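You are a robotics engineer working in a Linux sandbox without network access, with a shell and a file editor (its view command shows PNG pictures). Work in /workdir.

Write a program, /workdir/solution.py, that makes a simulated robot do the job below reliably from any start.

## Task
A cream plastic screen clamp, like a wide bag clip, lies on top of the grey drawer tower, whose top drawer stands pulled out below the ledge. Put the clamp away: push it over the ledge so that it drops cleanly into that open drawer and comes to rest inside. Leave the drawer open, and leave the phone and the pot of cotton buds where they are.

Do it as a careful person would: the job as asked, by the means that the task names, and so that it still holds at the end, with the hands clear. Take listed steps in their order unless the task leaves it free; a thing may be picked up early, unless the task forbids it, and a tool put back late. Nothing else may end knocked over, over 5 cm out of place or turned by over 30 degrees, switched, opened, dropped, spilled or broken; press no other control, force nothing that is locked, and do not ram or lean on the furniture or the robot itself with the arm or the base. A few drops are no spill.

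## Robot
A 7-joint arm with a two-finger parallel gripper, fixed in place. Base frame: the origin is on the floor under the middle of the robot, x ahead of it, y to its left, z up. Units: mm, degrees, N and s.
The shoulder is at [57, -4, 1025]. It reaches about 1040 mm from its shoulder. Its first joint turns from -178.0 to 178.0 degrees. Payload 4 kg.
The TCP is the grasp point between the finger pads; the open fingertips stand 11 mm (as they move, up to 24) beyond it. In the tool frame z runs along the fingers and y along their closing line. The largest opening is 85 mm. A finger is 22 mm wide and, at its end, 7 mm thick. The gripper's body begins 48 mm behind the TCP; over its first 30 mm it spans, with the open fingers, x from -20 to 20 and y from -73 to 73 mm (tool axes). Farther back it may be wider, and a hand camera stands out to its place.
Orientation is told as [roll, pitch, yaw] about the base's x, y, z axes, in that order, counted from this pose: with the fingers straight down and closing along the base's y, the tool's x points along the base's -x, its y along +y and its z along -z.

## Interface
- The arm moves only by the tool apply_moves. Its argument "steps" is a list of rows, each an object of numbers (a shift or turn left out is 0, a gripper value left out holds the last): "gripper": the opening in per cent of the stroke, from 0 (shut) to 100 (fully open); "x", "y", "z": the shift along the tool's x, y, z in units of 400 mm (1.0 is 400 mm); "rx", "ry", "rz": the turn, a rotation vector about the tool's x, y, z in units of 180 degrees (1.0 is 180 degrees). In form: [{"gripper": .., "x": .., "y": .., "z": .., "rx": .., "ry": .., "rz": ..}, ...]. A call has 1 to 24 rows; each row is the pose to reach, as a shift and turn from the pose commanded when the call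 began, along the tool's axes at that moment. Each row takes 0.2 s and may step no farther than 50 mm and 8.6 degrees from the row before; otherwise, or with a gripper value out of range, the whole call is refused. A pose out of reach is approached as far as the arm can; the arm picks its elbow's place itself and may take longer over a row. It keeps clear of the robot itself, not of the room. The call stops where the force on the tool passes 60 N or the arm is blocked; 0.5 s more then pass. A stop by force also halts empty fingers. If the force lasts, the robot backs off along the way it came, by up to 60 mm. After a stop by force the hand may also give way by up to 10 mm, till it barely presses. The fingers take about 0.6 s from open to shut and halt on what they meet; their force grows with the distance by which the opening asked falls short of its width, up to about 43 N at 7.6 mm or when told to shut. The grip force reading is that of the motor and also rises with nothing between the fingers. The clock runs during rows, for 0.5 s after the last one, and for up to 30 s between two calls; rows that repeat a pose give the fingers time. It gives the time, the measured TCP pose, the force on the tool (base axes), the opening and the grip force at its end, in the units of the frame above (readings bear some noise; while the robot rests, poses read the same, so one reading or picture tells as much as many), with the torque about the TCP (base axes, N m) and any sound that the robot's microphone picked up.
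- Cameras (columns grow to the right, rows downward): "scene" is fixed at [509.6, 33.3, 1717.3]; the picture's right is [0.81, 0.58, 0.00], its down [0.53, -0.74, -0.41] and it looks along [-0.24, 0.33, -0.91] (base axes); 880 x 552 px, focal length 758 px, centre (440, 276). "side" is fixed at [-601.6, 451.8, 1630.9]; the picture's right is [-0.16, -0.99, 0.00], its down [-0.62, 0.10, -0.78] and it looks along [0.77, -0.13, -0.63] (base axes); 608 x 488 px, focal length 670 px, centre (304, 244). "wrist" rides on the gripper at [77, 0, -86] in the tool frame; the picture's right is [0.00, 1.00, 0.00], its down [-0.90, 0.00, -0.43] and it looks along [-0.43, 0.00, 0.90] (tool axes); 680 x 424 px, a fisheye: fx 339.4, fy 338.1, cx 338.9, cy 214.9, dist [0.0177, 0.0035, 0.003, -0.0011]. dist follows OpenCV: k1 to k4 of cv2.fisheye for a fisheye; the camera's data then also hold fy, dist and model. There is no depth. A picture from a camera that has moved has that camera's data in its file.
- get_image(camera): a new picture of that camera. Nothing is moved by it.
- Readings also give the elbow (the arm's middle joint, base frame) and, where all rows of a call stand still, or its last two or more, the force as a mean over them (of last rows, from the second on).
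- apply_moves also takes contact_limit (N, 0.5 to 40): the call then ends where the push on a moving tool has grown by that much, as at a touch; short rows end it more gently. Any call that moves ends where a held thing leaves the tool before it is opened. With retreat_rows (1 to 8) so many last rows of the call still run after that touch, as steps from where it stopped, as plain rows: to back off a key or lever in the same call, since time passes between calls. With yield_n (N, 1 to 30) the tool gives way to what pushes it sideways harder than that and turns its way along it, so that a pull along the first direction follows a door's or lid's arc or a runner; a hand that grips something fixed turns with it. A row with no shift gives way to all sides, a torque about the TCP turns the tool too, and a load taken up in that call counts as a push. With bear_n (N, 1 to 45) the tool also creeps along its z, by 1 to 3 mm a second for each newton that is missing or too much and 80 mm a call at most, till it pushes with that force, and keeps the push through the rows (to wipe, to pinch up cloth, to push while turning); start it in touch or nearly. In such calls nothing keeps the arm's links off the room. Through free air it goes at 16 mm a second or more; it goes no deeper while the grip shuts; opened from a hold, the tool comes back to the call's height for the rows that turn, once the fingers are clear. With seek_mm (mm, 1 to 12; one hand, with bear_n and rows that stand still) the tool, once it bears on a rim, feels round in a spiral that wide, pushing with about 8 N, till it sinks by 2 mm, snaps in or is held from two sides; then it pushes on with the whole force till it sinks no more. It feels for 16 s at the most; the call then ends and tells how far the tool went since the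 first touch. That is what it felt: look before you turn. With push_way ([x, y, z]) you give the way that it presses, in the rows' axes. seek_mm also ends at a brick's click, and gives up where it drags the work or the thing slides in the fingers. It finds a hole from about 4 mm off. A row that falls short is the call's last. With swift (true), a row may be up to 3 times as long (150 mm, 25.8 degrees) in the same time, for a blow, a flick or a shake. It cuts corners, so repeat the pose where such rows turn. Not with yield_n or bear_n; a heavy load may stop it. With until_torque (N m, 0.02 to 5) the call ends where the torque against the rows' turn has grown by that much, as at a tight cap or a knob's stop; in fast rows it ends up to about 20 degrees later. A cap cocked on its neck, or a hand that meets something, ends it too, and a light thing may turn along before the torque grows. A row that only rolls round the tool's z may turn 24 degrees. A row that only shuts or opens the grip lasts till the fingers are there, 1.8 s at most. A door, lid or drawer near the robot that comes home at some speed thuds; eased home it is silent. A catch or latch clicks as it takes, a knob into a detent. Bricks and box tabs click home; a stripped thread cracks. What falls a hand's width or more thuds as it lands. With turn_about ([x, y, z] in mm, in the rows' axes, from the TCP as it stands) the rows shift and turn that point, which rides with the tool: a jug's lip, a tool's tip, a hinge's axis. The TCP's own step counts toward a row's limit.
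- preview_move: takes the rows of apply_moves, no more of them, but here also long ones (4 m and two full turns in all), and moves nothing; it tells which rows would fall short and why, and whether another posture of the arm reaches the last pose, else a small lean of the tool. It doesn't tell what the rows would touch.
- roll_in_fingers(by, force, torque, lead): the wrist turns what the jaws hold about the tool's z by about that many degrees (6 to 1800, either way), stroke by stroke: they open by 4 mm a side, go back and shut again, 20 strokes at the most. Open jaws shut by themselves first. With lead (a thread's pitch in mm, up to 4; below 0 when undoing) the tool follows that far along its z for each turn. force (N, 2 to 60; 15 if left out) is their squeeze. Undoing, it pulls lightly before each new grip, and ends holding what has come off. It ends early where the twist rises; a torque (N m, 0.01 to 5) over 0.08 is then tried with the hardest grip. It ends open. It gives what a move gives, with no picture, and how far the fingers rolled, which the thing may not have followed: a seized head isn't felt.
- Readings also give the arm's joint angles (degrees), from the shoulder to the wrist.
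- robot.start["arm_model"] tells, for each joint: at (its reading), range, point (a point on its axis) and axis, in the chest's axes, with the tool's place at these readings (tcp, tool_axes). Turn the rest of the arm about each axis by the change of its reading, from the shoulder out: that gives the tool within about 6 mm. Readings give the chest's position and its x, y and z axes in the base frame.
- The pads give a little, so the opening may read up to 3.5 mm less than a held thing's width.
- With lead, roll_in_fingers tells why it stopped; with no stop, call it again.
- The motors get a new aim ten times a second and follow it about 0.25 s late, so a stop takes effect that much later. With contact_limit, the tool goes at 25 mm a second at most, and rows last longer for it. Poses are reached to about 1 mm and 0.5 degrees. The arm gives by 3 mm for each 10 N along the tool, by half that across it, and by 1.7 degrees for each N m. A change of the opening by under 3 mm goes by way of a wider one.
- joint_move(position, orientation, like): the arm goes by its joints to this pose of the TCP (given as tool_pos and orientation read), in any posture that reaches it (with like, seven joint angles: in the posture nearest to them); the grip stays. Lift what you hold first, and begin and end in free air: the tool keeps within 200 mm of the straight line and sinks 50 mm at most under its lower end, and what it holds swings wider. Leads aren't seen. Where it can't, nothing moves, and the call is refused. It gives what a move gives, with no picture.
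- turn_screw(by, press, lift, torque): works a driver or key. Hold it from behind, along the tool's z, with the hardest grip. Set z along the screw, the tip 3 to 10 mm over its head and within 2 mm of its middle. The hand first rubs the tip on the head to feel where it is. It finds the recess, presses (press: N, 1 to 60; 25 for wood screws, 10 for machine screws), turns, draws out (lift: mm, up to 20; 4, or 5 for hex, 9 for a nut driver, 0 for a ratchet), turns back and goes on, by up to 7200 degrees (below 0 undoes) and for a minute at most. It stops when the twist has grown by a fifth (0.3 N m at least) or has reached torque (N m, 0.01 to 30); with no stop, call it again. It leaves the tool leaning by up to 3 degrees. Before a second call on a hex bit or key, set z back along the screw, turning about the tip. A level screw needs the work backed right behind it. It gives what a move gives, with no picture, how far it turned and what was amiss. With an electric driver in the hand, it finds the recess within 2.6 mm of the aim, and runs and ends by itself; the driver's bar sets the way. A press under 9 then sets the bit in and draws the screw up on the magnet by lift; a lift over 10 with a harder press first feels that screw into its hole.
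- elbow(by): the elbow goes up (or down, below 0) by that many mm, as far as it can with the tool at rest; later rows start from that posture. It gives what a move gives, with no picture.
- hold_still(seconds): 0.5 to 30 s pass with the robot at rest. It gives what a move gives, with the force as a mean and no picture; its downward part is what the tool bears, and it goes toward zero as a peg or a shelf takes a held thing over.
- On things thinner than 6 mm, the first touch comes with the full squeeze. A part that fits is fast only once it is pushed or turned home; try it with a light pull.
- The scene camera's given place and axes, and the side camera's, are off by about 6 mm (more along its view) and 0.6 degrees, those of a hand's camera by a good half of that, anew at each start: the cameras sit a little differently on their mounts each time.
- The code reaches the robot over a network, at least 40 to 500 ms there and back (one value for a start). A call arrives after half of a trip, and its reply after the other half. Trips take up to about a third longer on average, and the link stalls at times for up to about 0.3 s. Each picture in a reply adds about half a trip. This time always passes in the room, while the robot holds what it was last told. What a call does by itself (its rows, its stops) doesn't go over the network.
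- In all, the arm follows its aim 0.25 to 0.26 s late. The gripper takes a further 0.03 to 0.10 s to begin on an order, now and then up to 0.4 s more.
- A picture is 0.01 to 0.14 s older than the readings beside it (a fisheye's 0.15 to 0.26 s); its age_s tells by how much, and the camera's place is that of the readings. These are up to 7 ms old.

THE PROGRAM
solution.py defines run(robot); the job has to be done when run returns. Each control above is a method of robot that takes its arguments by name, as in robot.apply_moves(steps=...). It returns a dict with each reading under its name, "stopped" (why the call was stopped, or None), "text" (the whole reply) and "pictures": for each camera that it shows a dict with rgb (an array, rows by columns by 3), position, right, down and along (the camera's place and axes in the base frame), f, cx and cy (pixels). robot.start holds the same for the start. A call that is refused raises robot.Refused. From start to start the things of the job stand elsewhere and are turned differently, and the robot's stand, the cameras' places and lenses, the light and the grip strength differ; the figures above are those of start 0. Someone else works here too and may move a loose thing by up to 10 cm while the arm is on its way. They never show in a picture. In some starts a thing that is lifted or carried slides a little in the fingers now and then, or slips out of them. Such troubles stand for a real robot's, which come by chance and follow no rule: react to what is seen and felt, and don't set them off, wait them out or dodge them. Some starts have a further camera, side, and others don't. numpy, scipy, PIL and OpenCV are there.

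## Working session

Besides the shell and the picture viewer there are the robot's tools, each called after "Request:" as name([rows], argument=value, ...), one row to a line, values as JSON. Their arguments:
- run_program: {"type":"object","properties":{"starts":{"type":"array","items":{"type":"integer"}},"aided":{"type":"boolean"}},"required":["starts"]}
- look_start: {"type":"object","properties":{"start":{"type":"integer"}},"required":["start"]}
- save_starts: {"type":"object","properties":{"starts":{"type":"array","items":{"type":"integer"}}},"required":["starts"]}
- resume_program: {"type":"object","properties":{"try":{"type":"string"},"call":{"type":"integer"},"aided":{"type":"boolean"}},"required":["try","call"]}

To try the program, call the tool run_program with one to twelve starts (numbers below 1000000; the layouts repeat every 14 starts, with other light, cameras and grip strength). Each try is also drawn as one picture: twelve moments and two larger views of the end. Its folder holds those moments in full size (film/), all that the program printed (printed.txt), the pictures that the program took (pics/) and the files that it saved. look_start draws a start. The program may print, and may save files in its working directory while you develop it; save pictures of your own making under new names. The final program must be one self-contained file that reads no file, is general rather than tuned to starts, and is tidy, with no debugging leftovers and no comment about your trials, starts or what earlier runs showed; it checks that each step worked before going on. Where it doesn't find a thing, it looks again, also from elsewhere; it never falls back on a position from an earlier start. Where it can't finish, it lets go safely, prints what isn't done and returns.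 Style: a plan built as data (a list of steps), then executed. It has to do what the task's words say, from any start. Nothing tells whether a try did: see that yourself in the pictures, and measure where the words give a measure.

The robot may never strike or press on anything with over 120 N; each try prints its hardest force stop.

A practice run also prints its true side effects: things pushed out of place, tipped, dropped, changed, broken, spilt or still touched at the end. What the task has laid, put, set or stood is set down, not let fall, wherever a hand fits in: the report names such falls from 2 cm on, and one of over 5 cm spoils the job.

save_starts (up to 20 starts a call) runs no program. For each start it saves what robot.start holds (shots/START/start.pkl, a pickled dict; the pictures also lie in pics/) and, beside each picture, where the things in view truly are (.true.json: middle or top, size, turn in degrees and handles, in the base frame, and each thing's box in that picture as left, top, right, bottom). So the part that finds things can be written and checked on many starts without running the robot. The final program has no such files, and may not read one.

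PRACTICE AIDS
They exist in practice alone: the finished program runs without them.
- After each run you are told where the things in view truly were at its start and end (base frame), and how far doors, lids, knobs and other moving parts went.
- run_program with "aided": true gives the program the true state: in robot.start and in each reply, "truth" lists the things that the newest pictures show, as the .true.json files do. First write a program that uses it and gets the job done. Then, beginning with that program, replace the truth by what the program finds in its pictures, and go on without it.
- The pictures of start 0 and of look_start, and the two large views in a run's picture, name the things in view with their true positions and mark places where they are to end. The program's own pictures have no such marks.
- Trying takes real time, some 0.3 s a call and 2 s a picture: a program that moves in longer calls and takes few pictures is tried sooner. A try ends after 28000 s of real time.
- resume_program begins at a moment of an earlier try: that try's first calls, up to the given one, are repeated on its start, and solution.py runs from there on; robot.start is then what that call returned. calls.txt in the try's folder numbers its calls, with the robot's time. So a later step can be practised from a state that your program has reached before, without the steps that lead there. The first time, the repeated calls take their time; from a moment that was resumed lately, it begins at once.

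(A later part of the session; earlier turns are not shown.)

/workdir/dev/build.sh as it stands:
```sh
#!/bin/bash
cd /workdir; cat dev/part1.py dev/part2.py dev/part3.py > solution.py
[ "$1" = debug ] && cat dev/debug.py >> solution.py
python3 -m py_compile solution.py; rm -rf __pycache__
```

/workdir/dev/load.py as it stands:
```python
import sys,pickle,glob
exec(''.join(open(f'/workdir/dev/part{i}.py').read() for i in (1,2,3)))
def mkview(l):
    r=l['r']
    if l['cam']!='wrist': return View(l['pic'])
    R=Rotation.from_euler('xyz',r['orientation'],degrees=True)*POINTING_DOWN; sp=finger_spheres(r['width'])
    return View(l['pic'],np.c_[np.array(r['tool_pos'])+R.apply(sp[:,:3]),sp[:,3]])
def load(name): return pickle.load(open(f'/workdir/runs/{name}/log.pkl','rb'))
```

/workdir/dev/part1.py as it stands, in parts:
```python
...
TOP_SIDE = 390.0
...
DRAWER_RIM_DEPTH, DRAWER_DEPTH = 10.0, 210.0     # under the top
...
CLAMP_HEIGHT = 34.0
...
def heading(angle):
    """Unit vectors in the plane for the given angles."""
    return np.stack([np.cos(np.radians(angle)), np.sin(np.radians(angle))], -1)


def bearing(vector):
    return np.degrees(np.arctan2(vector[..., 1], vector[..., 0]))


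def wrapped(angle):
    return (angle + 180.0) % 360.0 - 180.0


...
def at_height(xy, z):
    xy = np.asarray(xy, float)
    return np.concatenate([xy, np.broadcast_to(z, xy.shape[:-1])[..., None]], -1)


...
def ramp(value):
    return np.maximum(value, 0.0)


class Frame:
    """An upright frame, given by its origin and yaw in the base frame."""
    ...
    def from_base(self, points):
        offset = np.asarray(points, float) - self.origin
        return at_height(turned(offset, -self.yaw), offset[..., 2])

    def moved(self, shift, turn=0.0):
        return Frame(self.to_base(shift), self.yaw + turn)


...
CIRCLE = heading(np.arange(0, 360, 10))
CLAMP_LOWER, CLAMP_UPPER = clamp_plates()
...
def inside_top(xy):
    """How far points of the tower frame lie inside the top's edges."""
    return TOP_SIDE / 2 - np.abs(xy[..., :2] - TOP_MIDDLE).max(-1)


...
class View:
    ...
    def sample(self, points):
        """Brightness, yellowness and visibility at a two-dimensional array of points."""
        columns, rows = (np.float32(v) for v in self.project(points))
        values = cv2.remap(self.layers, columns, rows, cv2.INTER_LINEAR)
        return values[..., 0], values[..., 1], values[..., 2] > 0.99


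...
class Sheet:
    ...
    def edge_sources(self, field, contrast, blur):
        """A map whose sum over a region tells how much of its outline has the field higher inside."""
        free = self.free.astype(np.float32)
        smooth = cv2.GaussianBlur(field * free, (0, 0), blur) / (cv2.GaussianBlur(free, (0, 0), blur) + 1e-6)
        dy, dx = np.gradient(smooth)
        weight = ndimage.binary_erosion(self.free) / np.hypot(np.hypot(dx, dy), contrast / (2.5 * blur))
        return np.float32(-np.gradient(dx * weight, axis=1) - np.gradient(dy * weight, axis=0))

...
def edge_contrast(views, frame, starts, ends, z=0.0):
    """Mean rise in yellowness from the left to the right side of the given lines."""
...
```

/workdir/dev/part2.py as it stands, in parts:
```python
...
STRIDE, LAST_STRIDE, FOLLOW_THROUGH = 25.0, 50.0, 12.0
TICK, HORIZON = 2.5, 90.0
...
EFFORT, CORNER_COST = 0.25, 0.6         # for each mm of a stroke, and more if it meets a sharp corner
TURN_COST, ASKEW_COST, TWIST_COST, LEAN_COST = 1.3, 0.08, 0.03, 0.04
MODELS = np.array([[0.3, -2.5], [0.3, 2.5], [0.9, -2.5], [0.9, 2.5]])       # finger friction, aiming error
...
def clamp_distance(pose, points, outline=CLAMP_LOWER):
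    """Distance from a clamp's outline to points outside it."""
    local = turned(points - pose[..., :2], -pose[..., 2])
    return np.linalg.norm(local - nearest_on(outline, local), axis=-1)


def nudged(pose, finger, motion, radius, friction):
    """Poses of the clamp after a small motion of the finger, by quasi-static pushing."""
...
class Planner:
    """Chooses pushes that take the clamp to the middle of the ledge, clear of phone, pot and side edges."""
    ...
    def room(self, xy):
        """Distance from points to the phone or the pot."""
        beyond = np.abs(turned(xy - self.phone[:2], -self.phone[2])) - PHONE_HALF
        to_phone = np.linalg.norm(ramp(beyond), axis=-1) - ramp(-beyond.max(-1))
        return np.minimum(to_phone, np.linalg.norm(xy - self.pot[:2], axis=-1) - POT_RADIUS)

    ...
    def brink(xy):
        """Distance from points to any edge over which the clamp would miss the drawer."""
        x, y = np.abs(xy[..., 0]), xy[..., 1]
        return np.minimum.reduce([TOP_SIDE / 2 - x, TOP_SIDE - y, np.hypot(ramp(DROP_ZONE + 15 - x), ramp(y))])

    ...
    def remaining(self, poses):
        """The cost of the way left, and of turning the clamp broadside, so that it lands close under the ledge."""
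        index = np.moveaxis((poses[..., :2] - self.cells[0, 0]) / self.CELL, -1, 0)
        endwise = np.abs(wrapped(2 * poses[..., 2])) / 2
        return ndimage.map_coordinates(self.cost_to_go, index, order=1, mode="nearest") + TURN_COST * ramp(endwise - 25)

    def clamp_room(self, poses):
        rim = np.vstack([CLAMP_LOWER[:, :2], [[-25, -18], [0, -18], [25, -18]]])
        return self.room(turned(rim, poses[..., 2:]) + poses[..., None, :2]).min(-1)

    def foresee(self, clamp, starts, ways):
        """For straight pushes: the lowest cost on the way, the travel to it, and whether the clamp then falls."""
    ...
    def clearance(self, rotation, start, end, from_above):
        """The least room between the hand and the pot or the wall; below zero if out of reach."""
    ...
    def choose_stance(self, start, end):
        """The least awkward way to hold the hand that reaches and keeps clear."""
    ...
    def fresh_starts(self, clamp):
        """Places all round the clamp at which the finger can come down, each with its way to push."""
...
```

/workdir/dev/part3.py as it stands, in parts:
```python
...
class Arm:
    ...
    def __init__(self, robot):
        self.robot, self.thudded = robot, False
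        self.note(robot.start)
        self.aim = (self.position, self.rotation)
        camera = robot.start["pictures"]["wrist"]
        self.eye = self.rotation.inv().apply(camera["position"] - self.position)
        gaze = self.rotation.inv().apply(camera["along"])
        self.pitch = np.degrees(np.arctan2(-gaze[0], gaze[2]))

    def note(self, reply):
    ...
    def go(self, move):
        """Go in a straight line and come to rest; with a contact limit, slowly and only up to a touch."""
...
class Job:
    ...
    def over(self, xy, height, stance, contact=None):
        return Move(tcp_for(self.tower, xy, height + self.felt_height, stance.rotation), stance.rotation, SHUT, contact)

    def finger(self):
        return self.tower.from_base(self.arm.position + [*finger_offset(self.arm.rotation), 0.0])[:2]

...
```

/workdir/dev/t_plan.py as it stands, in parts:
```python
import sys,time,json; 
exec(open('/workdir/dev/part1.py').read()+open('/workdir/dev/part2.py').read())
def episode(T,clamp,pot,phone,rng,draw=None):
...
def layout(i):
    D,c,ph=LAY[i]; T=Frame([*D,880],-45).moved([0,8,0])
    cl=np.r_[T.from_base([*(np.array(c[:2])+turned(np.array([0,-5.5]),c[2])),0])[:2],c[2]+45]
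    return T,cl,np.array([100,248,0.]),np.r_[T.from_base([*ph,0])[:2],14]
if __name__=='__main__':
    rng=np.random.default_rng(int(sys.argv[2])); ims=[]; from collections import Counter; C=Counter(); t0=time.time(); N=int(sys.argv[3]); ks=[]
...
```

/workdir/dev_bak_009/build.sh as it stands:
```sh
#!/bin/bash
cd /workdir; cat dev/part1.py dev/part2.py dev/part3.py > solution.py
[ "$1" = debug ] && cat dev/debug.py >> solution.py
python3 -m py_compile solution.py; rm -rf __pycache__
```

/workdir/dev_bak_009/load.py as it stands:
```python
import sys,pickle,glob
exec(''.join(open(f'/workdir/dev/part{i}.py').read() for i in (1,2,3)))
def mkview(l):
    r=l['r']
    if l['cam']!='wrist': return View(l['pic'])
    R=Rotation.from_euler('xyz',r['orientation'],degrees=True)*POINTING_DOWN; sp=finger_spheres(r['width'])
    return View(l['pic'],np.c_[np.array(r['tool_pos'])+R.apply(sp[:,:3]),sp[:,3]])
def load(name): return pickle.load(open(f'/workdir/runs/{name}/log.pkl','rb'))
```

```bash
cd /workdir && cat > dev/t_skew.py <<'E'
exec(open('/workdir/dev/load.py').read())
import os,re
R=[]
for n in sys.argv[1:]:
  for d in sorted(glob.glob(f'/workdir/runs/{n}*')):
    L=load(os.path.basename(d))
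    if not any(l['step']=='check_drawer' for l in L): continue
    D=[t for l in L for t in l['truth'] if 'inside' in t['name']][0]['top']; T=Frame([D[0],D[1],880],-45).moved([0,8,0])
    def cabs(step): return sorted({(*T.from_base(t['centre']).round().tolist(),t.get('yaw')) for l in L if l['step']==step for t in l['truth'] if 'cable' in t['name']})
    b,a=cabs('find_drawer'),cabs('check_drawer')
    lines=open(d+'/dbg.txt').read().split('\n'); ip=max(i for i,l in enumerate(lines) if l.startswith('push'))
    s,e=(np.array(eval(x)) for x in re.findall(r'\[.*?\]',lines[ip])[:2])
    c=np.array(eval([re.search(r'clamp (\[.*?\])',l)[1] for l in lines[:ip] if l.startswith('obs') and 'clamp [' in l][-1])); c0=c.copy()
    w=(e-s)/np.linalg.norm(e-s); rad=min(13,clamp_distance(c,s,CLAMP_UPPER))
    for t in np.arange(0,np.linalg.norm(e-s)+12,1.):
        if c[1]<0: break
        c=nudged(c,s+t*w,w,rad,.6)
    k=[t for l in L[-2:] for t in l['truth'] if t['name']=='screen clamp']
    ch=[x for x in a if x[0]>-40 and (np.hypot(x[0]-35,x[1]+142)>2.5 or abs(x[3]+46.5)>2.5) or x[0]<-40 and (np.hypot(x[0]+110,x[1]+140)>2.5 or abs(x[3]+44)>2.5)]
    R.append((abs(wrapped(2*c[2]))/2,os.path.basename(d),'seen',c0.round().tolist(),'fall',c.round().tolist(),'way %.0f'%bearing(w),'lands',k and (T.from_base(k[0]['centre'])[:2]-[c[0],0]).round().tolist(),k and k[0]['tilt'],ch))
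for r in sorted(R): print('%3.0f'%r[0],*r[1:])
E
python3 dev/t_skew.py 007 008 009 010
```

```text
  9 008_start8 seen [66.0, 28.0, 198.0] fall [60.0, -0.0, 189.0] way -96 lands [32.0, -86.0] 143 []
 10 007_start11 seen [71.0, 5.0, 188.0] fall [60.0, -0.0, 190.0] way -165 lands [-21.0, -96.0] 46 []
 13 010_start38 seen [36.0, 19.0, 16.0] fall [24.0, -0.0, 13.0] way -123 lands [9.0, -12.0] 143 []
 14 007_start6 seen [93.0, 15.0, 192.0] fall [68.0, -0.0, 194.0] way -152 lands [13.0, -24.0] 143 []
 14 010_start46 seen [80.0, 9.0, 10.0] fall [71.0, -0.0, 14.0] way -146 lands [40.0, -92.0] 0 [(29.0, -146.0, -194.0, -55.0)]
 16 009_start40 seen [78.0, 17.0, 6.0] fall [62.0, -1.0, 16.0] way -141 lands [-19.0, 12.0] 143 []
 16 009_start32 seen [49.0, -2.0, 16.0] fall [49.0, -2.0, 16.0] way -149 lands [-45.0, -9.0] 143 []
 19 010_start41 seen [60.0, 37.0, 12.0] fall [49.0, -1.0, 19.0] way -111 lands [17.0, -24.0] 143 []
 19 010_start40 seen [80.0, 16.0, 10.0] fall [67.0, -0.0, 19.0] way -138 lands [1.0, 57.0] 0 []
 19 009_start41 seen [82.0, 6.0, 16.0] fall [76.0, -1.0, 19.0] way -138 lands [45.0, -142.0] 0 []
 22 009_start30 seen [74.0, 22.0, 40.0] fall [71.0, -1.0, 22.0] way -84 lands [28.0, 3.0] 143 []
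 22 010_start30 seen [48.0, 5.0, 28.0] fall [47.0, -1.0, 22.0] way -103 lands [45.0, -21.0] 143 []
 23 010_start43 seen [54.0, 10.0, 22.0] fall [51.0, -0.0, 23.0] way -110 lands [58.0, -103.0] 25 []
 23 008_start1 seen [67.0, 11.0, 18.0] fall [60.0, -1.0, 23.0] way -131 lands [42.0, -107.0] 37 []
 26 008_start11 seen [68.0, 10.0, 200.0] fall [47.0, -0.0, 206.0] way -165 lands [2.0, -34.0] 143 []
 27 009_start37 seen [67.0, 13.0, 28.0] fall [64.0, -0.0, 27.0] way -97 lands [-18.0, 8.0] 143 []
 29 009_start35 seen [48.0, 7.0, 212.0] fall [38.0, -0.0, 209.0] way -131 lands [-22.0, -67.0] 143 [(35.0, -145.0, -194.0, -49.0)]
 30 009_start38 seen [34.0, 17.0, 40.0] fall [15.0, -1.0, 30.0] way -120 lands [24.0, -147.0] 0 []
 30 009_start31 seen [8.0, 14.0, 142.0] fall [-3.0, -0.0, 150.0] way -134 lands [-27.0, -76.0] 143 []
 31 010_start48 seen [39.0, 5.0, 214.0] fall [32.0, -0.0, 211.0] way -129 lands [69.0, -88.0] 0 []
 35 009_start28 seen [-43.0, 16.0, 58.0] fall [-54.0, -0.0, 35.0] way -90 lands [23.0, -63.0] 143 [(-112.0, -145.0, -180.0, -52.0)]
 36 010_start50 seen [-15.0, 9.0, 210.0] fall [-24.0, 7.0, 216.0] way -145 lands [107.0, -61.0] 0 [(40.0, -152.0, -194.0, -48.0)]
 40 009_start33 seen [53.0, 13.0, 240.0] fall [35.0, -0.0, 220.0] way -130 lands [-119.0, -48.0] 101 []
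 44 008_start6 seen [66.0, 17.0, 224.0] fall [47.0, -1.0, 224.0] way -137 lands [-78.0, -73.0] 0 []
 69 007_start2 seen [48.0, 31.0, 70.0] fall [33.0, -0.0, 69.0] way -114 lands [-58.0, -21.0] 0 [(-111.0, -140.0, -180.0, -47.0)]
 70 008_start3 seen [49.0, 26.0, 104.0] fall [52.0, -0.0, 110.0] way -96 lands [-1.0, -31.0] 143 []
 73 008_start7 seen [44.0, 20.0, 244.0] fall [31.0, -0.0, 253.0] way -140 lands [-31.0, -58.0] 149 [(35.0, -147.0, -194.0, -45.0)]
 74 008_start5 seen [60.0, 13.0, 272.0] fall [49.0, -1.0, 286.0] way -118 lands [-27.0, -65.0] 145 [(33.0, -149.0, -194.0, -48.0)]
 82 008_start0 seen [-9.0, 24.0, 80.0] fall [-12.0, -0.0, 82.0] way -101 lands [-21.0, -65.0] 101 [(38.0, -148.0, -194.0, -38.0)]
```

```bash
cd /workdir && nproc && cat > dev/t_plan2.py <<'E'
import sys
thr,tc,mode,N=sys.argv[1:5]
src=open('/workdir/dev/t_plan.py').read().split("if __name__")[0].replace("open('/workdir/dev/part2.py').read()","open('/workdir/dev/part2.py').read().replace('ramp(endwise - 25)','ramp(endwise - %s)')"%thr)
exec(src); TURN_COST=float(tc)
from collections import Counter
rng=np.random.default_rng(5); C=Counter(); R=[]
for i in range(int(N)):
    r0=np.random.default_rng(1000+i)
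    T,cl,pot,ph=layout(i%14)
    if mode!='0':
        Pt=Planner.__new__(Planner); Pt.pot,Pt.phone=pot,ph
        while True:
            c=cl+np.r_[heading(r0.uniform(0,360))*r0.uniform(30,100),r0.uniform(-180,180)]
            if inside_top(c)>18 and Pt.clamp_room(c)>8: cl=c; break
    r=episode(T,cl,pot,ph,r0); C[r[0]]+=1; R.append((r[1],r[2],abs(wrapped(2*r[5][2]))/2,abs(r[5][0])))
R=np.array(R); print(thr,tc,mode,dict(C),'strokes %.1f fresh %.2f'%tuple(R.mean(0)[:2]),'skew pct',np.percentile(R[:,2],[25,50,75,90,97]).round(),'>28: %.2f'%(R[:,2]>28).mean(),'x',np.percentile(R[:,3],[50,90,100]).round())
E
export OMP_NUM_THREADS=1; for a in "25 1.3" "15 1.3" "15 2.0" "10 1.6"; do for m in 0 1; do timeout 560 python3 dev/t_plan2.py $a $m 56 & done; done; wait
```

```text
2
15 1.3 0 {'ok': 56} strokes 5.7 fresh 1.62 skew pct [ 7. 11. 18. 20. 23.] >28: 0.00 x [50. 67. 96.]
25 1.3 0 {'ok': 56} strokes 5.7 fresh 1.52 skew pct [10. 19. 24. 28. 30.] >28: 0.07 x [45. 68. 95.]
15 2.0 0 {'ok': 56} strokes 5.8 fresh 1.62 skew pct [ 7. 11. 16. 18. 21.] >28: 0.00 x [50. 69. 96.]
10 1.6 0 {'ok': 56} strokes 5.8 fresh 1.66 skew pct [ 5.  8. 11. 16. 19.] >28: 0.00 x [51. 72. 96.]
10 1.6 1 {'ok': 56} strokes 5.7 fresh 1.68 skew pct [ 4.  7. 14. 23. 31.] >28: 0.05 x [54. 77. 86.]
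15 2.0 1 {'ok': 56} strokes 5.7 fresh 1.68 skew pct [ 5. 10. 17. 23. 32.] >28: 0.05 x [57. 76. 85.]
15 1.3 1 {'ok': 56} strokes 5.7 fresh 1.61 skew pct [ 6. 11. 17. 25. 35.] >28: 0.07 x [53. 78. 93.]
25 1.3 1 {'ok': 56} strokes 5.7 fresh 1.55 skew pct [ 7. 18. 25. 33. 40.] >28: 0.25 x [51. 78. 92.]
```

```bash
cd /workdir && sed -i 's/ramp(endwise - 25)/ramp(endwise - 12)/; s/TURN_COST, ASKEW_COST, TWIST_COST, LEAN_COST = 1.3,/TURN_COST, ASKEW_COST, TWIST_COST, LEAN_COST = 1.5,/' dev/part2.py && export OMP_NUM_THREADS=1 && (timeout 570 python3 dev/t_plan.py 1 11 250 > /tmp/p1.txt & timeout 570 python3 dev/t_plan.py 1 12 250 > /tmp/p2.txt; wait); cat /tmp/p1.txt /tmp/p2.txt
```

```text
14 [ 18. 291.  13.] stuck (0, 0) room 10 brink 99 [ 18. 291.  13.] []
85 [155.  49. -88.] ok (8, np.int64(4)) room 79 brink 40 [  20.   -1. -172.] [0, 0, 0, 0]
139 [ 68. 149.  96.] ok (8, np.int64(4)) room 15 brink 56 [ 59.  -0. 174.] [15, 0, 8, 0]
197 [109. 166. -28.] ok (9, np.int64(5)) room 10 brink 57 [62. -0.  1.] [8, 15, 8, 15, 8]
Counter({'ok': 249, 'stuck': 1}) [5.524 1.588] 0.3s/step
19 [168. 199.  17.] ok (13, np.int64(6)) room 3 brink 27 [ 35.  -1. -18.] [29, 22, 15, 15, 15, 8]
135 [177. 141. 167.] ok (8, np.int64(4)) room 48 brink 18 [ 67.  -0. 192.] [15, 0, 0, 0]
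Counter({'ok': 250}) [5.536 1.568] 0.3s/step
```

```bash
cd /workdir && cat > /tmp/t.py <<'E'
exec(open('/workdir/dev/t_plan.py').read().split("if __name__")[0])
T,cl,pot,ph=layout(0); cl=np.array([18,291,13.]); print(ph)
P=Planner(T,pot,ph); s,w=P.fresh_starts(cl); c,t,f=P.foresee(cl,s,w); r=P.remaining(cl[None])[0]
print(r,len(s))
for i in np.argsort(c)[:14]:
    gap=ramp(clamp_distance(cl,s[i],CLAMP_UPPER)-13); e=s[i]+w[i]*min(t[i],gap+25); a,st=P.choose_stance(s[i],e)
    print(s[i].round(),bearing(w[i]).round(),round(r-c[i],1),t[i],round(a,1),st and st[:2])
rng=np.random.default_rng(0)
for dx in (-30,-15,0,10):
  for dy in (-20,0):
    print(dx,dy,[episode(T,cl+[dx,dy,da],pot,ph,rng)[:3] for da in (0,45,90,135,180,270)])
E
python3 /tmp/t.py
```

```text
[-156.27059864  187.86857839   14.        ]
317.11181423721416 262
[ 48. 335.] -120.0 39.8 90.0 inf None
[ 55. 336.] -130.0 30.7 90.0 inf None
[ 61. 336.] -130.0 30.4 90.0 inf None
[ 44. 337.] -120.0 26.7 90.0 inf None
[ 45. 336.] -110.0 19.4 75.0 inf None
[ 69. 334.] -140.0 17.8 90.0 inf None
[ 50. 335.] -130.0 15.6 67.5 inf None
[ 65. 335.] -140.0 13.7 65.0 inf None
[ 40. 340.] -110.0 13.3 90.0 inf None
[ 89. 313.] -160.0 12.8 50.0 inf None
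[ 55. 336.] -120.0 12.2 77.5 inf None
[ 89. 311.] -150.0 11.9 40.0 inf None
[ 41. 339.] -120.0 11.6 90.0 inf None
[ 84. 323.] -130.0 10.6 45.0 inf None
-30 -20 [('ok', 11, np.int64(2)), ('ok', 13, np.int64(3)), ('ok', 11, np.int64(2)), ('ok', 11, np.int64(2)), ('ok', 9, np.int64(2)), ('ok', 13, np.int64(2))]
-30 0 [('ok', 11, np.int64(2)), ('ok', 13, np.int64(2)), ('ok', 13, np.int64(2)), ('ok', 11, np.int64(2)), ('ok', 12, np.int64(2)), ('ok', 13, np.int64(3))]
-15 -20 [('ok', 11, np.int64(2)), ('ok', 14, np.int64(3)), ('ok', 12, np.int64(2)), ('ok', 11, np.int64(2)), ('ok', 11, np.int64(2)), ('ok', 11, np.int64(2))]
-15 0 [('stuck', 0, 0), ('ok', 15, np.int64(4)), ('ok', 12, np.int64(3)), ('ok', 12, np.int64(3)), ('ok', 12, np.int64(3)), ('ok', 13, np.int64(2))]
0 -20 [('ok', 11, np.int64(3)), ('ok', 14, np.int64(3)), ('ok', 12, np.int64(2)), ('BAD', 12, np.int64(3)), ('ok', 12, np.int64(2)), ('ok', 12, np.int64(3))]
0 0 [('stuck', 1, np.int64(1)), ('ok', 15, np.int64(3)), ('ok', 14, np.int64(3)), ('stuck', 2, np.int64(2)), ('stuck', 0, 0), ('ok', 13, np.int64(4))]
10 -20 [('ok', 11, np.int64(2)), ('stuck', 3, np.int64(1)), ('ok', 17, np.int64(5)), ('ok', 9, np.int64(2)), ('stuck', 1, np.int64(1)), ('ok', 12, np.int64(3))]
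10 0 [('stuck', 0, 0), ('stuck', 4, np.int64(2)), ('stuck', 0, 0), ('stuck', 2, np.int64(1)), ('stuck', 2, np.int64(1)), ('stuck', 0, 0)]
```

```bash
cd /workdir && grep -n "endwise" dev/part2.py && cat > /tmp/t2.py <<'E'
import sys
src=open('/workdir/dev/t_plan.py').read().split("if __name__")[0]
exec(src)
mode=sys.argv[1]
def remaining(self, poses):
    index = np.moveaxis((poses[..., :2] - self.cells[0, 0]) / self.CELL, -1, 0)
    endwise = np.abs(wrapped(2 * poses[..., 2])) / 2
    w = np.clip((260 - poses[..., 1]) / 160, 0, 1) if mode=='fade' else 1
    return ndimage.map_coordinates(self.cost_to_go, index, order=1, mode="nearest") + w*TURN_COST * ramp(endwise - 12)
Planner.remaining=remaining
from collections import Counter
T,cl,pot,ph=layout(0); Pt=Planner.__new__(Planner); Pt.pot,Pt.phone=pot,ph; C=Counter(); K=[]
for i in range(70):
    r0=np.random.default_rng(i)
    while True:
        c=cl+np.r_[heading(r0.uniform(55,115))*r0.uniform(60,100),r0.uniform(-180,180)]
        if Pt.clamp_room(c)>8: break
    r=episode(T,c,pot,ph,r0); C[r[0]]+=1; K.append((r[1],r[2],abs(wrapped(2*r[5][2]))/2))
    if r[0]!='ok': print(mode,c.round(),r[0],r[1:3],'room %.0f'%r[3],r[5].round())
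print(mode,C,np.mean(K,0))
E
export OMP_NUM_THREADS=1; (timeout 560 python3 /tmp/t2.py fade > /tmp/p1.txt & timeout 560 python3 /tmp/t2.py same > /tmp/p2.txt; wait); cat /tmp/p1.txt /tmp/p2.txt
```

```text
136:        endwise = np.abs(wrapped(2 * poses[..., 2])) / 2
137:        return ndimage.map_coordinates(self.cost_to_go, index, order=1, mode="nearest") + TURN_COST * ramp(endwise - 12)
```

```bash
cd /workdir; pgrep -af t2.py; sed -i 's/for i in range(70):/import time\nfor i in range(24):\n    t0=time.time()/; s/    if r\[0\]!=.ok.: print(mode,c.round()/    print("%.0fs"%(time.time()-t0),mode,c.round()/' /tmp/t2.py; export OMP_NUM_THREADS=1; (timeout 400 python3 -u /tmp/t2.py fade > /tmp/p1.txt 2>&1 & timeout 400 python3 -u /tmp/t2.py same > /tmp/p2.txt 2>&1; wait); cat /tmp/p1.txt /tmp/p2.txt | sed 's/np.int64//'
```

```text
10s fade [ 16. 265. -85.] ok (10, (2)) room 18 [-15.  -0.   4.]
8s fade [ -7. 261.  52.] ok (10, (2)) room 20 [-7. -0. 15.]
16s fade [ 14. 276. -46.] ok (12, (2)) room 11 [ 9. -0.  4.]
15s fade [ 20. 258.  56.] ok (13, (3)) room 9 [ 5. -0.  7.]
12s fade [ -9. 269. 251.] ok (15, (5)) room 29 [ 43.  -0. 368.]
12s fade [ -1. 284.  86.] ok (13, (2)) room 42 [-31.  -0. 178.]
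7s fade [  7. 255. -25.] ok (10, (2)) room 10 [54. -0.  4.]
10s fade [ 16. 290. 179.] ok (13, (3)) room 13 [  4.  -1. 187.]
20s fade [  0. 287.  41.] ok (13, (3)) room 20 [-51.  -0.  15.]
10s fade [ -1. 262. 117.] ok (11, (3)) room 18 [-23.  -0. 185.]
5s fade [ -6. 257. 198.] ok (10, (2)) room 19 [-47.  -0. 174.]
5s fade [ 17. 269.  84.] stuck (0, 0) room 31 [ 17. 269.  84.]
10s fade [ 14. 258. 223.] ok (12, (3)) room 13 [-39.  -1. 187.]
6s fade [ -7. 284. 192.] ok (11, (1)) room 21 [-12.  -0. 186.]
12s fade [  1. 266. 153.] ok (11, (3)) room 11 [-53.  -0. 178.]
6s fade [ 10. 286.  24.] stuck (0, 0) room 19 [ 10. 286.  24.]
9s fade [ 22. 271. -66.] ok (11, (2)) room 14 [10. -0.  5.]
7s fade [  2. 258. 101.] ok (11, (3)) room 39 [ 24.  -0. 181.]
5s fade [ 15. 277.  71.] stuck (0, 0) room 35 [ 15. 277.  71.]
22s fade [  4. 274.  12.] ok (12, (3)) room 11 [-18.  -0.  -4.]
15s fade [ 25. 270. -74.] ok (11, (2)) room 11 [13. -0. -8.]
11s fade [  3. 276. 156.] ok (11, (2)) room 14 [ 11.  -0. 183.]
6s fade [ 15. 272. 256.] stuck (0, 0) room 23 [ 15. 272. 256.]
25s fade [ 10. 279. -54.] ok (15, (3)) room 18 [-19.  -0. -18.]
fade Counter({'ok': 20, 'stuck': 4}) [ 9.79166667  2.125      16.07783871]
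6s same [ 16. 265. -85.] ok (10, (2)) room 18 [27. -0.  9.]
4s same [ -7. 261.  52.] ok (10, (2)) room 20 [-7. -0. 15.]
7s same [ 14. 276. -46.] ok (12, (2)) room 11 [18. -1. -1.]
13s same [ 20. 258.  56.] stuck (3, (1)) room 17 [ -2. 282.  10.]
8s same [ -9. 269. 251.] ok (13, (3)) room 21 [ 16.  -0. 194.]
11s same [ -1. 284.  86.] ok (13, (3)) room 15 [-45.  -0. 178.]
4s same [  7. 255. -25.] ok (10, (2)) room 10 [54. -0.  4.]
3s same [ 16. 290. 179.] stuck (1, (1)) room 13 [ 12. 281. 194.]
23s same [  0. 287.  41.] ok (15, (3)) room 23 [-40.  -0.   3.]
5s same [ -1. 262. 117.] ok (10, (2)) room 29 [-10.  -1. 186.]
4s same [ -6. 257. 198.] ok (10, (2)) room 19 [-47.  -0. 174.]
20s same [ 17. 269.  84.] ok (15, (3)) room 20 [-37.  -0.   5.]
16s same [ 14. 258. 223.] ok (14, (4)) room 10 [ -5.  -1. 187.]
4s same [ -7. 284. 192.] ok (11, (1)) room 21 [-12.  -0. 186.]
5s same [  1. 266. 153.] ok (11, (3)) room 11 [-53.  -0. 178.]
8s same [ 10. 286.  24.] stuck (1, (1)) room 17 [ 10. 295.   9.]
5s same [ 22. 271. -66.] ok (11, (2)) room 11 [49. -0.  9.]
5s same [  2. 258. 101.] ok (11, (3)) room 39 [ 10.  -1. 188.]
14s same [ 15. 277.  71.] ok (14, (3)) room 18 [-45.  -0.  -7.]
15s same [  4. 274.  12.] ok (12, (3)) room 11 [-66.  -0. -18.]
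6s same [ 25. 270. -74.] ok (11, (2)) room 11 [13. -0. -8.]
8s same [  3. 276. 156.] ok (11, (2)) room 14 [ 11.  -0. 183.]
20s same [ 15. 272. 256.] ok (16, (4)) room 12 [-58.  -1. 170.]
16s same [ 10. 279. -54.] ok (13, (3)) room 14 [-12.  -1.   0.]
same Counter({'ok': 21, 'stuck': 3}) [10.75       2.375      7.3844156]
```

```bash
cd /workdir && dev/build.sh && wc -l solution.py && python3 - <<'E'
import ast,re,collections
s=open('/workdir/solution.py').read(); t=ast.parse(s)
defs=set()
for n in ast.walk(t):
    if isinstance(n,(ast.FunctionDef,ast.ClassDef)): defs.add(n.name)
    if isinstance(n,ast.Name) and isinstance(n.ctx,ast.Store): defs.add(n.id)
    if isinstance(n,ast.alias): defs.add(n.asname or n.name)
    if isinstance(n,ast.Attribute) and isinstance(n.ctx,ast.Store): defs.add(n.attr)
print('used once:',[d for d in defs if len(re.findall(r'\b'+re.escape(d)+r'\b',s))<2])
print('long lines:',[(i+1,len(l)) for i,l in enumerate(s.split('\n')) if len(l)>120])
print([w for w in ('open(','pickle','truth','debug','start 0','trial') if w in s])
E
sed -n '/def next_push/,/def free_spot/p' solution.py; sed -n '/def is_empty/,/def check_drawer/p' solution.py
```

```text
974 solution.py
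used once: ['run']
long lines: [(247, 125), (284, 127), (299, 126), (547, 122), (638, 128), (714, 122), (917, 121)]
[]
    def next_push(self, clamp, finger=None, stance=None):
        """The best next push, either on from where the finger stands or from a fresh start."""
        clamp = np.array([clamp[0], max(clamp[1], 0.0), clamp[2]])
        starts, ways = self.fresh_starts(clamp)
        fresh = np.ones(len(starts), bool)
        if finger is not None:
            onward = heading(bearing(clamp[:2] - finger) + np.arange(-80.0, 81.0, 4.0))
            starts, ways = np.vstack([starts, np.broadcast_to(finger, onward.shape)]), np.vstack([ways, onward])
            fresh = np.r_[fresh, np.zeros(len(onward), bool)]
        costs, travel, falls = self.foresee(clamp, starts, ways)
        gain = self.remaining(clamp[None])[0] - costs
        costs = costs + fresh * np.minimum(FRESH_START_COST, 0.6 * gain)
        best = (np.inf, None)
        for i in np.argsort(costs):
            if costs[i] >= best[0] or gain[i] <= 1.0:
                continue
            gap = ramp(clamp_distance(clamp, starts[i], CLAMP_UPPER) - FINGER_RADIUS)
            last = falls[i] and travel[i] <= gap + LAST_STRIDE
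            length = travel[i] if last else min(travel[i], gap + STRIDE)
            end = starts[i] + ways[i] * (length + last * FOLLOW_THROUGH)
            if fresh[i]:
                awkward, chosen = self.choose_stance(starts[i], end)
            else:
                clear = self.clearance(stance.rotation, finger, end, False) >= 5
                awkward, chosen = self.awkwardness(stance.side, stance.lean, ways[i]) if clear else np.inf, stance
            if costs[i] + awkward < best[0]:
                best = (costs[i] + awkward, Push(starts[i], ways[i], length, chosen, fresh[i], last))
        return best[1]

    def free_spot(self, clamp):
    def is_empty(self, spot, stance):
        """Look down from over a place of the top; true if nothing lies near it."""
        self.hover(spot, stance)
        if not self.observe(self.arm.look()):
            self.ensure_known()
            return False
        planner = Planner(self.tower, self.pot, self.phone)
        return (np.linalg.norm(spot - self.clamp[:2]) > 75 and planner.room(spot) > 25
                and planner.clearance(stance.rotation, spot, spot, True) > 10)

    def feel_top(self):
        """Touch the top lightly at an empty place, to learn its exact height."""
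        for _ in range(6):
            spot, stance = Planner(self.tower, self.pot, self.phone).free_spot(self.clamp)
            if self.is_empty(spot, stance):
                self.arm.follow([self.over(spot, ABOVE_CLAMP, stance), self.over(spot, -25.0, stance, contact=3.0)])
                height = self.tower.from_base(self.arm.position)[2] - fingertip_drop(self.arm.rotation)
                if self.arm.stopped and abs(height) < 22 and self.is_empty(spot, stance):
                    self.felt_height = height
                    return
        raise Unfinished("the top was not felt where it was seen")

    def come_down(self, push):
        """Lower the fingers behind the clamp, looking on the way; false if things have moved or are met."""
        before = self.places()
        self.hover(push.start, push.stance)
        for height, contact in ((ABOVE_CLAMP, None), (SKIM, 4.0)):
            if not self.observe(self.arm.look()) or np.abs(self.places() - before).max() > 12:
                return False
            if clamp_distance(self.clamp, push.start) < FINGER_RADIUS + APPROACH_GAP / 2:
                return False
            if not self.arm.go(self.over(push.start, height, push.stance, contact)):
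                self.observe(self.arm.look())
                return False
        return self.observe(self.arm.look())

    def stroke(self, push):
        """Push slowly, true if the fingers stay down; after the last stroke they ease up, so that the clamp can tip."""
        done = self.arm.go(self.over(push.start + push.length * push.way, SKIM, push.stance, contact=6.0))
        self.clamp = None
        if push.last:
            self.arm.go(self.over(self.finger() + FOLLOW_THROUGH * push.way, CLAMP_HEIGHT - 6, push.stance, contact=6.0))
        elif not self.arm.thudded:
            self.observe(self.arm.look())
        return done and not push.last

    def push_clamp(self):
        """Push in short strokes, looking after each one, until the clamp has left the top."""
        down = False
        for _ in range(MOST_PUSHES):
            if not self.all_known():
                down = False
                self.survey()
                if self.clamp is None:
                    return
                self.ensure_known()
            self.arm.thudded = False
            planner = Planner(self.tower, self.pot, self.phone)
            push = planner.next_push(self.clamp, self.finger() if down else None, self.stance)
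            self.require(push, "there is no way to push the clamp on without touching the phone or the pot")
            down = self.come_down(push) if push.fresh else self.stroke(push)
        raise Unfinished("the clamp did not reach the ledge")

    def check_drawer(self):
```

```bash
cd /workdir && sed -n '/== feel_top/,/== push_clamp/p' runs/010_start30/dbg.txt | cut -c1-200; for n in 247 284 299 547 638 714 917; do sed -n ${n}p solution.py; done
```

```text
== feel_top
    apply_moves 24.2 [439.7, 350.5, 1027.1] h123.1 F [0.0, -0.1, 0.4] J [47, 29, 8, 70, -4, 80, 96] ['mean force: [0.04, -0.62, -0.55]']
obs 6 clamp [91.0, 119.0, 66.0] err [-2.9, 1.5, 0.4] tilt 0 pot [100.0, 247.0, 0.0] phone [-96.0, 187.0, 14.0]  0.74/1.00 0.92/0.52 0.77/1.00
    apply_moves 26.7 [439.4, 349.2, 955.4] h51.4 F [-0.4, -0.5, 0.3] J [47, 32, 8, 79, -4, 68, 96] ['mean force: [0.29, 0.05, -0.66]']
    apply_moves 29.5 [439.2, 351.1, 921.9] h17.9 F [0.2, -1.3, 1.9] J [47, 34, 7, 82, -4, 63, 96] ['stopped in row 11: the force on the tool changed by as much as was asked; the commanded pose now lie
    apply_moves 31.4 [438.2, 351.4, 1025.2] h121.2 F [-0.9, -0.7, 0.1] J [46, 29, 7, 71, -3, 79, 95] ['mean force: [-0.26, -0.2, 0.54]']
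    apply_moves 32.8 [438.4, 351.4, 1026.2] h122.2 F [0.3, -0.4, -0.3] J [46, 29, 7, 70, -3, 80, 95] ['mean force: [-0.27, 0.02, 0.38]']
obs 7 clamp [50.0, 80.0, 64.0] err [-3.2, -0.1, 0.4] tilt 0 pot [100.0, 247.0, 0.0] phone [-96.0, 187.0, 14.0]  0.73/1.00 0.92/0.53 0.83/1.00
    apply_moves 35.8 [578.0, 339.1, 1025.5] h121.4 F [0.1, -0.6, 0.0] J [35, 46, 8, 39, -6, 94, 105] ['mean force: [0.46, 0.09, 0.1]']
obs 8 clamp [52.0, 80.0, 64.0] err [-1.2, -0.1, 0.4] tilt 0 pot [101.0, 246.0, 0.0] phone [-96.0, 187.0, 14.0]  0.89/1.00 0.23/1.00 0.82/0.96
    apply_moves 38.4 [577.9, 339.0, 954.1] h50.0 F [-0.1, -0.6, -0.6] J [35, 47, 7, 51, -5, 81, 105] ['mean force: [0.23, -0.13, -0.55]']
    apply_moves 42.1 [576.6, 341.1, 903.8] h-0.2 F [-0.6, 0.0, -0.2] J [36, 48, 8, 57, -6, 74, 106] ['stopped in row 15: the force on the tool changed by as much as was asked; the commanded pose now l
    apply_moves 44.3 [576.1, 342.3, 1025.7] h121.6 F [-0.1, -0.1, 0.0] J [35, 46, 7, 39, -5, 93, 104] ['mean force: [-0.06, -0.11, 0.83]']
    apply_moves 45.6 [577.3, 341.7, 1025.5] h121.4 F [0.1, 0.1, 0.2] J [35, 46, 7, 39, -5, 94, 104] ['mean force: [0.18, -0.31, 0.25]']
obs 9 clamp [51.0, 80.0, 64.0] err [-2.2, -0.1, 0.4] tilt 0 pot [100.0, 246.0, 0.0] phone [-96.0, 187.0, 14.0]  0.89/1.00 0.23/1.00 0.82/1.00
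felt -2.4 879.8
== push_clamp
    bright, yellow, free = view.sample(at_height(np.array([62.0, 70.0, 78.0])[:, None, None] * CIRCLE + place[:2], place[2]))
            sources += sheet.edge_sources(alike, 0.7, 1.2) + np.float32((alike - 0.5) * sheet.free * 4 * sheet.step / TOP_SIDE)
        side, front = (edge_contrast(views, tower, lines[:, 0], lines[:, 1], -DRAWER_RIM_DEPTH) for lines in (sides, corners))
            penalty += lying * TICK * (EFFORT + CORNER_COST * on_corner + 0.5 * ramp(wanted_room - self.clamp_room(poses))
            if distance[i] > 80 and self.room(spots[i]) > 30 and self.clearance(stance.rotation, spots[i], spots[i], True) > 20:
            eye = target - distance * rotation.apply([-np.sin(np.radians(self.pitch)), 0, np.cos(np.radians(self.pitch))])
            self.arm.go(self.over(self.finger() + FOLLOW_THROUGH * push.way, CLAMP_HEIGHT - 6, push.stance, contact=6.0))
```

```bash
cd /workdir && python3 - <<'E'
def sub(path, old, new):
    s=open(path).read(); assert s.count(old)==1,(path,old,s.count(old)); open(path,'w').write(s.replace(old,new))
p='dev/part1.py'
sub(p,'''    bright, yellow, free = view.sample(at_height(np.array([62.0, 70.0, 78.0])[:, None, None] * CIRCLE + place[:2], place[2]))
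''','''    ring = np.array([62.0, 70.0, 78.0])[:, None, None] * CIRCLE + place[:2]
    bright, yellow, free = view.sample(at_height(ring, place[2]))
''')
sub(p,'''            sources += sheet.edge_sources(alike, 0.7, 1.2) + np.float32((alike - 0.5) * sheet.free * 4 * sheet.step / TOP_SIDE)
''','''            area = np.float32((alike - 0.5) * sheet.free * 4 * sheet.step / TOP_SIDE)
            sources += sheet.edge_sources(alike, 0.7, 1.2) + area
''')
sub(p,'''        side, front = (edge_contrast(views, tower, lines[:, 0], lines[:, 1], -DRAWER_RIM_DEPTH) for lines in (sides, corners))
''','''        side, front = (edge_contrast(views, tower, lines[:, 0], lines[:, 1], -DRAWER_RIM_DEPTH)
                       for lines in (sides, corners))
''')
p='dev/part2.py'
sub(p,'''            penalty += lying * TICK * (EFFORT + CORNER_COST * on_corner + 0.5 * ramp(wanted_room - self.clamp_room(poses))
                                       + ramp(wanted_brink - self.brink(poses)))
''','''            too_near = 0.5 * ramp(wanted_room - self.clamp_room(poses)) + ramp(wanted_brink - self.brink(poses))
            penalty += lying * TICK * (EFFORT + CORNER_COST * on_corner + too_near)
''')
sub(p,'''            if distance[i] > 80 and self.room(spots[i]) > 30 and self.clearance(stance.rotation, spots[i], spots[i], True) > 20:
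''','''            if (distance[i] > 80 and self.room(spots[i]) > 30
                    and self.clearance(stance.rotation, spots[i], spots[i], True) > 20):
''')
p='dev/part3.py'
sub(p,'''        gaze = self.rotation.inv().apply(camera["along"])
        self.pitch = np.degrees(np.arctan2(-gaze[0], gaze[2]))
''','''        self.gaze = self.rotation.inv().apply(camera["along"])
        self.pitch = np.degrees(np.arctan2(-self.gaze[0], self.gaze[2]))
''')
sub(p,'''            eye = target - distance * rotation.apply([-np.sin(np.radians(self.pitch)), 0, np.cos(np.radians(self.pitch))])
            position = eye - rotation.apply(self.eye)
''','''            position = target - rotation.apply(distance * self.gaze + self.eye)
''')
sub(p,'''            self.arm.go(self.over(self.finger() + FOLLOW_THROUGH * push.way, CLAMP_HEIGHT - 6, push.stance, contact=6.0))
''','''            onward = self.finger() + FOLLOW_THROUGH * push.way
            self.arm.go(self.over(onward, CLAMP_HEIGHT - 6, push.stance, contact=6.0))
''')
E
dev/build.sh && awk 'length>120' solution.py | wc -l && tail -22 solution.py && cp solution.py /workdir/dev/candidate_011.py
```

```text
0
            self.view_from(self.overview(DRAWER_TARGETS[-1]))


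def run(robot):
    job = Job(robot)
    plan = [("find the tower", job.find_tower),
            ("find the open drawer and the things on the top", job.find_drawer),
            ("feel the height of the top", job.feel_top),
            ("push the clamp over the ledge", job.push_clamp),
            ("check that the clamp lies in the drawer", job.check_drawer)]
    for index, (_, step) in enumerate(plan):
        try:
            step()
        except (Unfinished, robot.Refused) as trouble:
            print(f"Stopped: {trouble}. Not done: " + "; ".join(name for name, _ in plan[index:]) + ".")
            break
    else:
        print("The clamp lies in the open drawer.")
    try:
        job.withdraw()
    except (Unfinished, robot.Refused) as trouble:
        print(f"The hand could not withdraw: {trouble}.")
```

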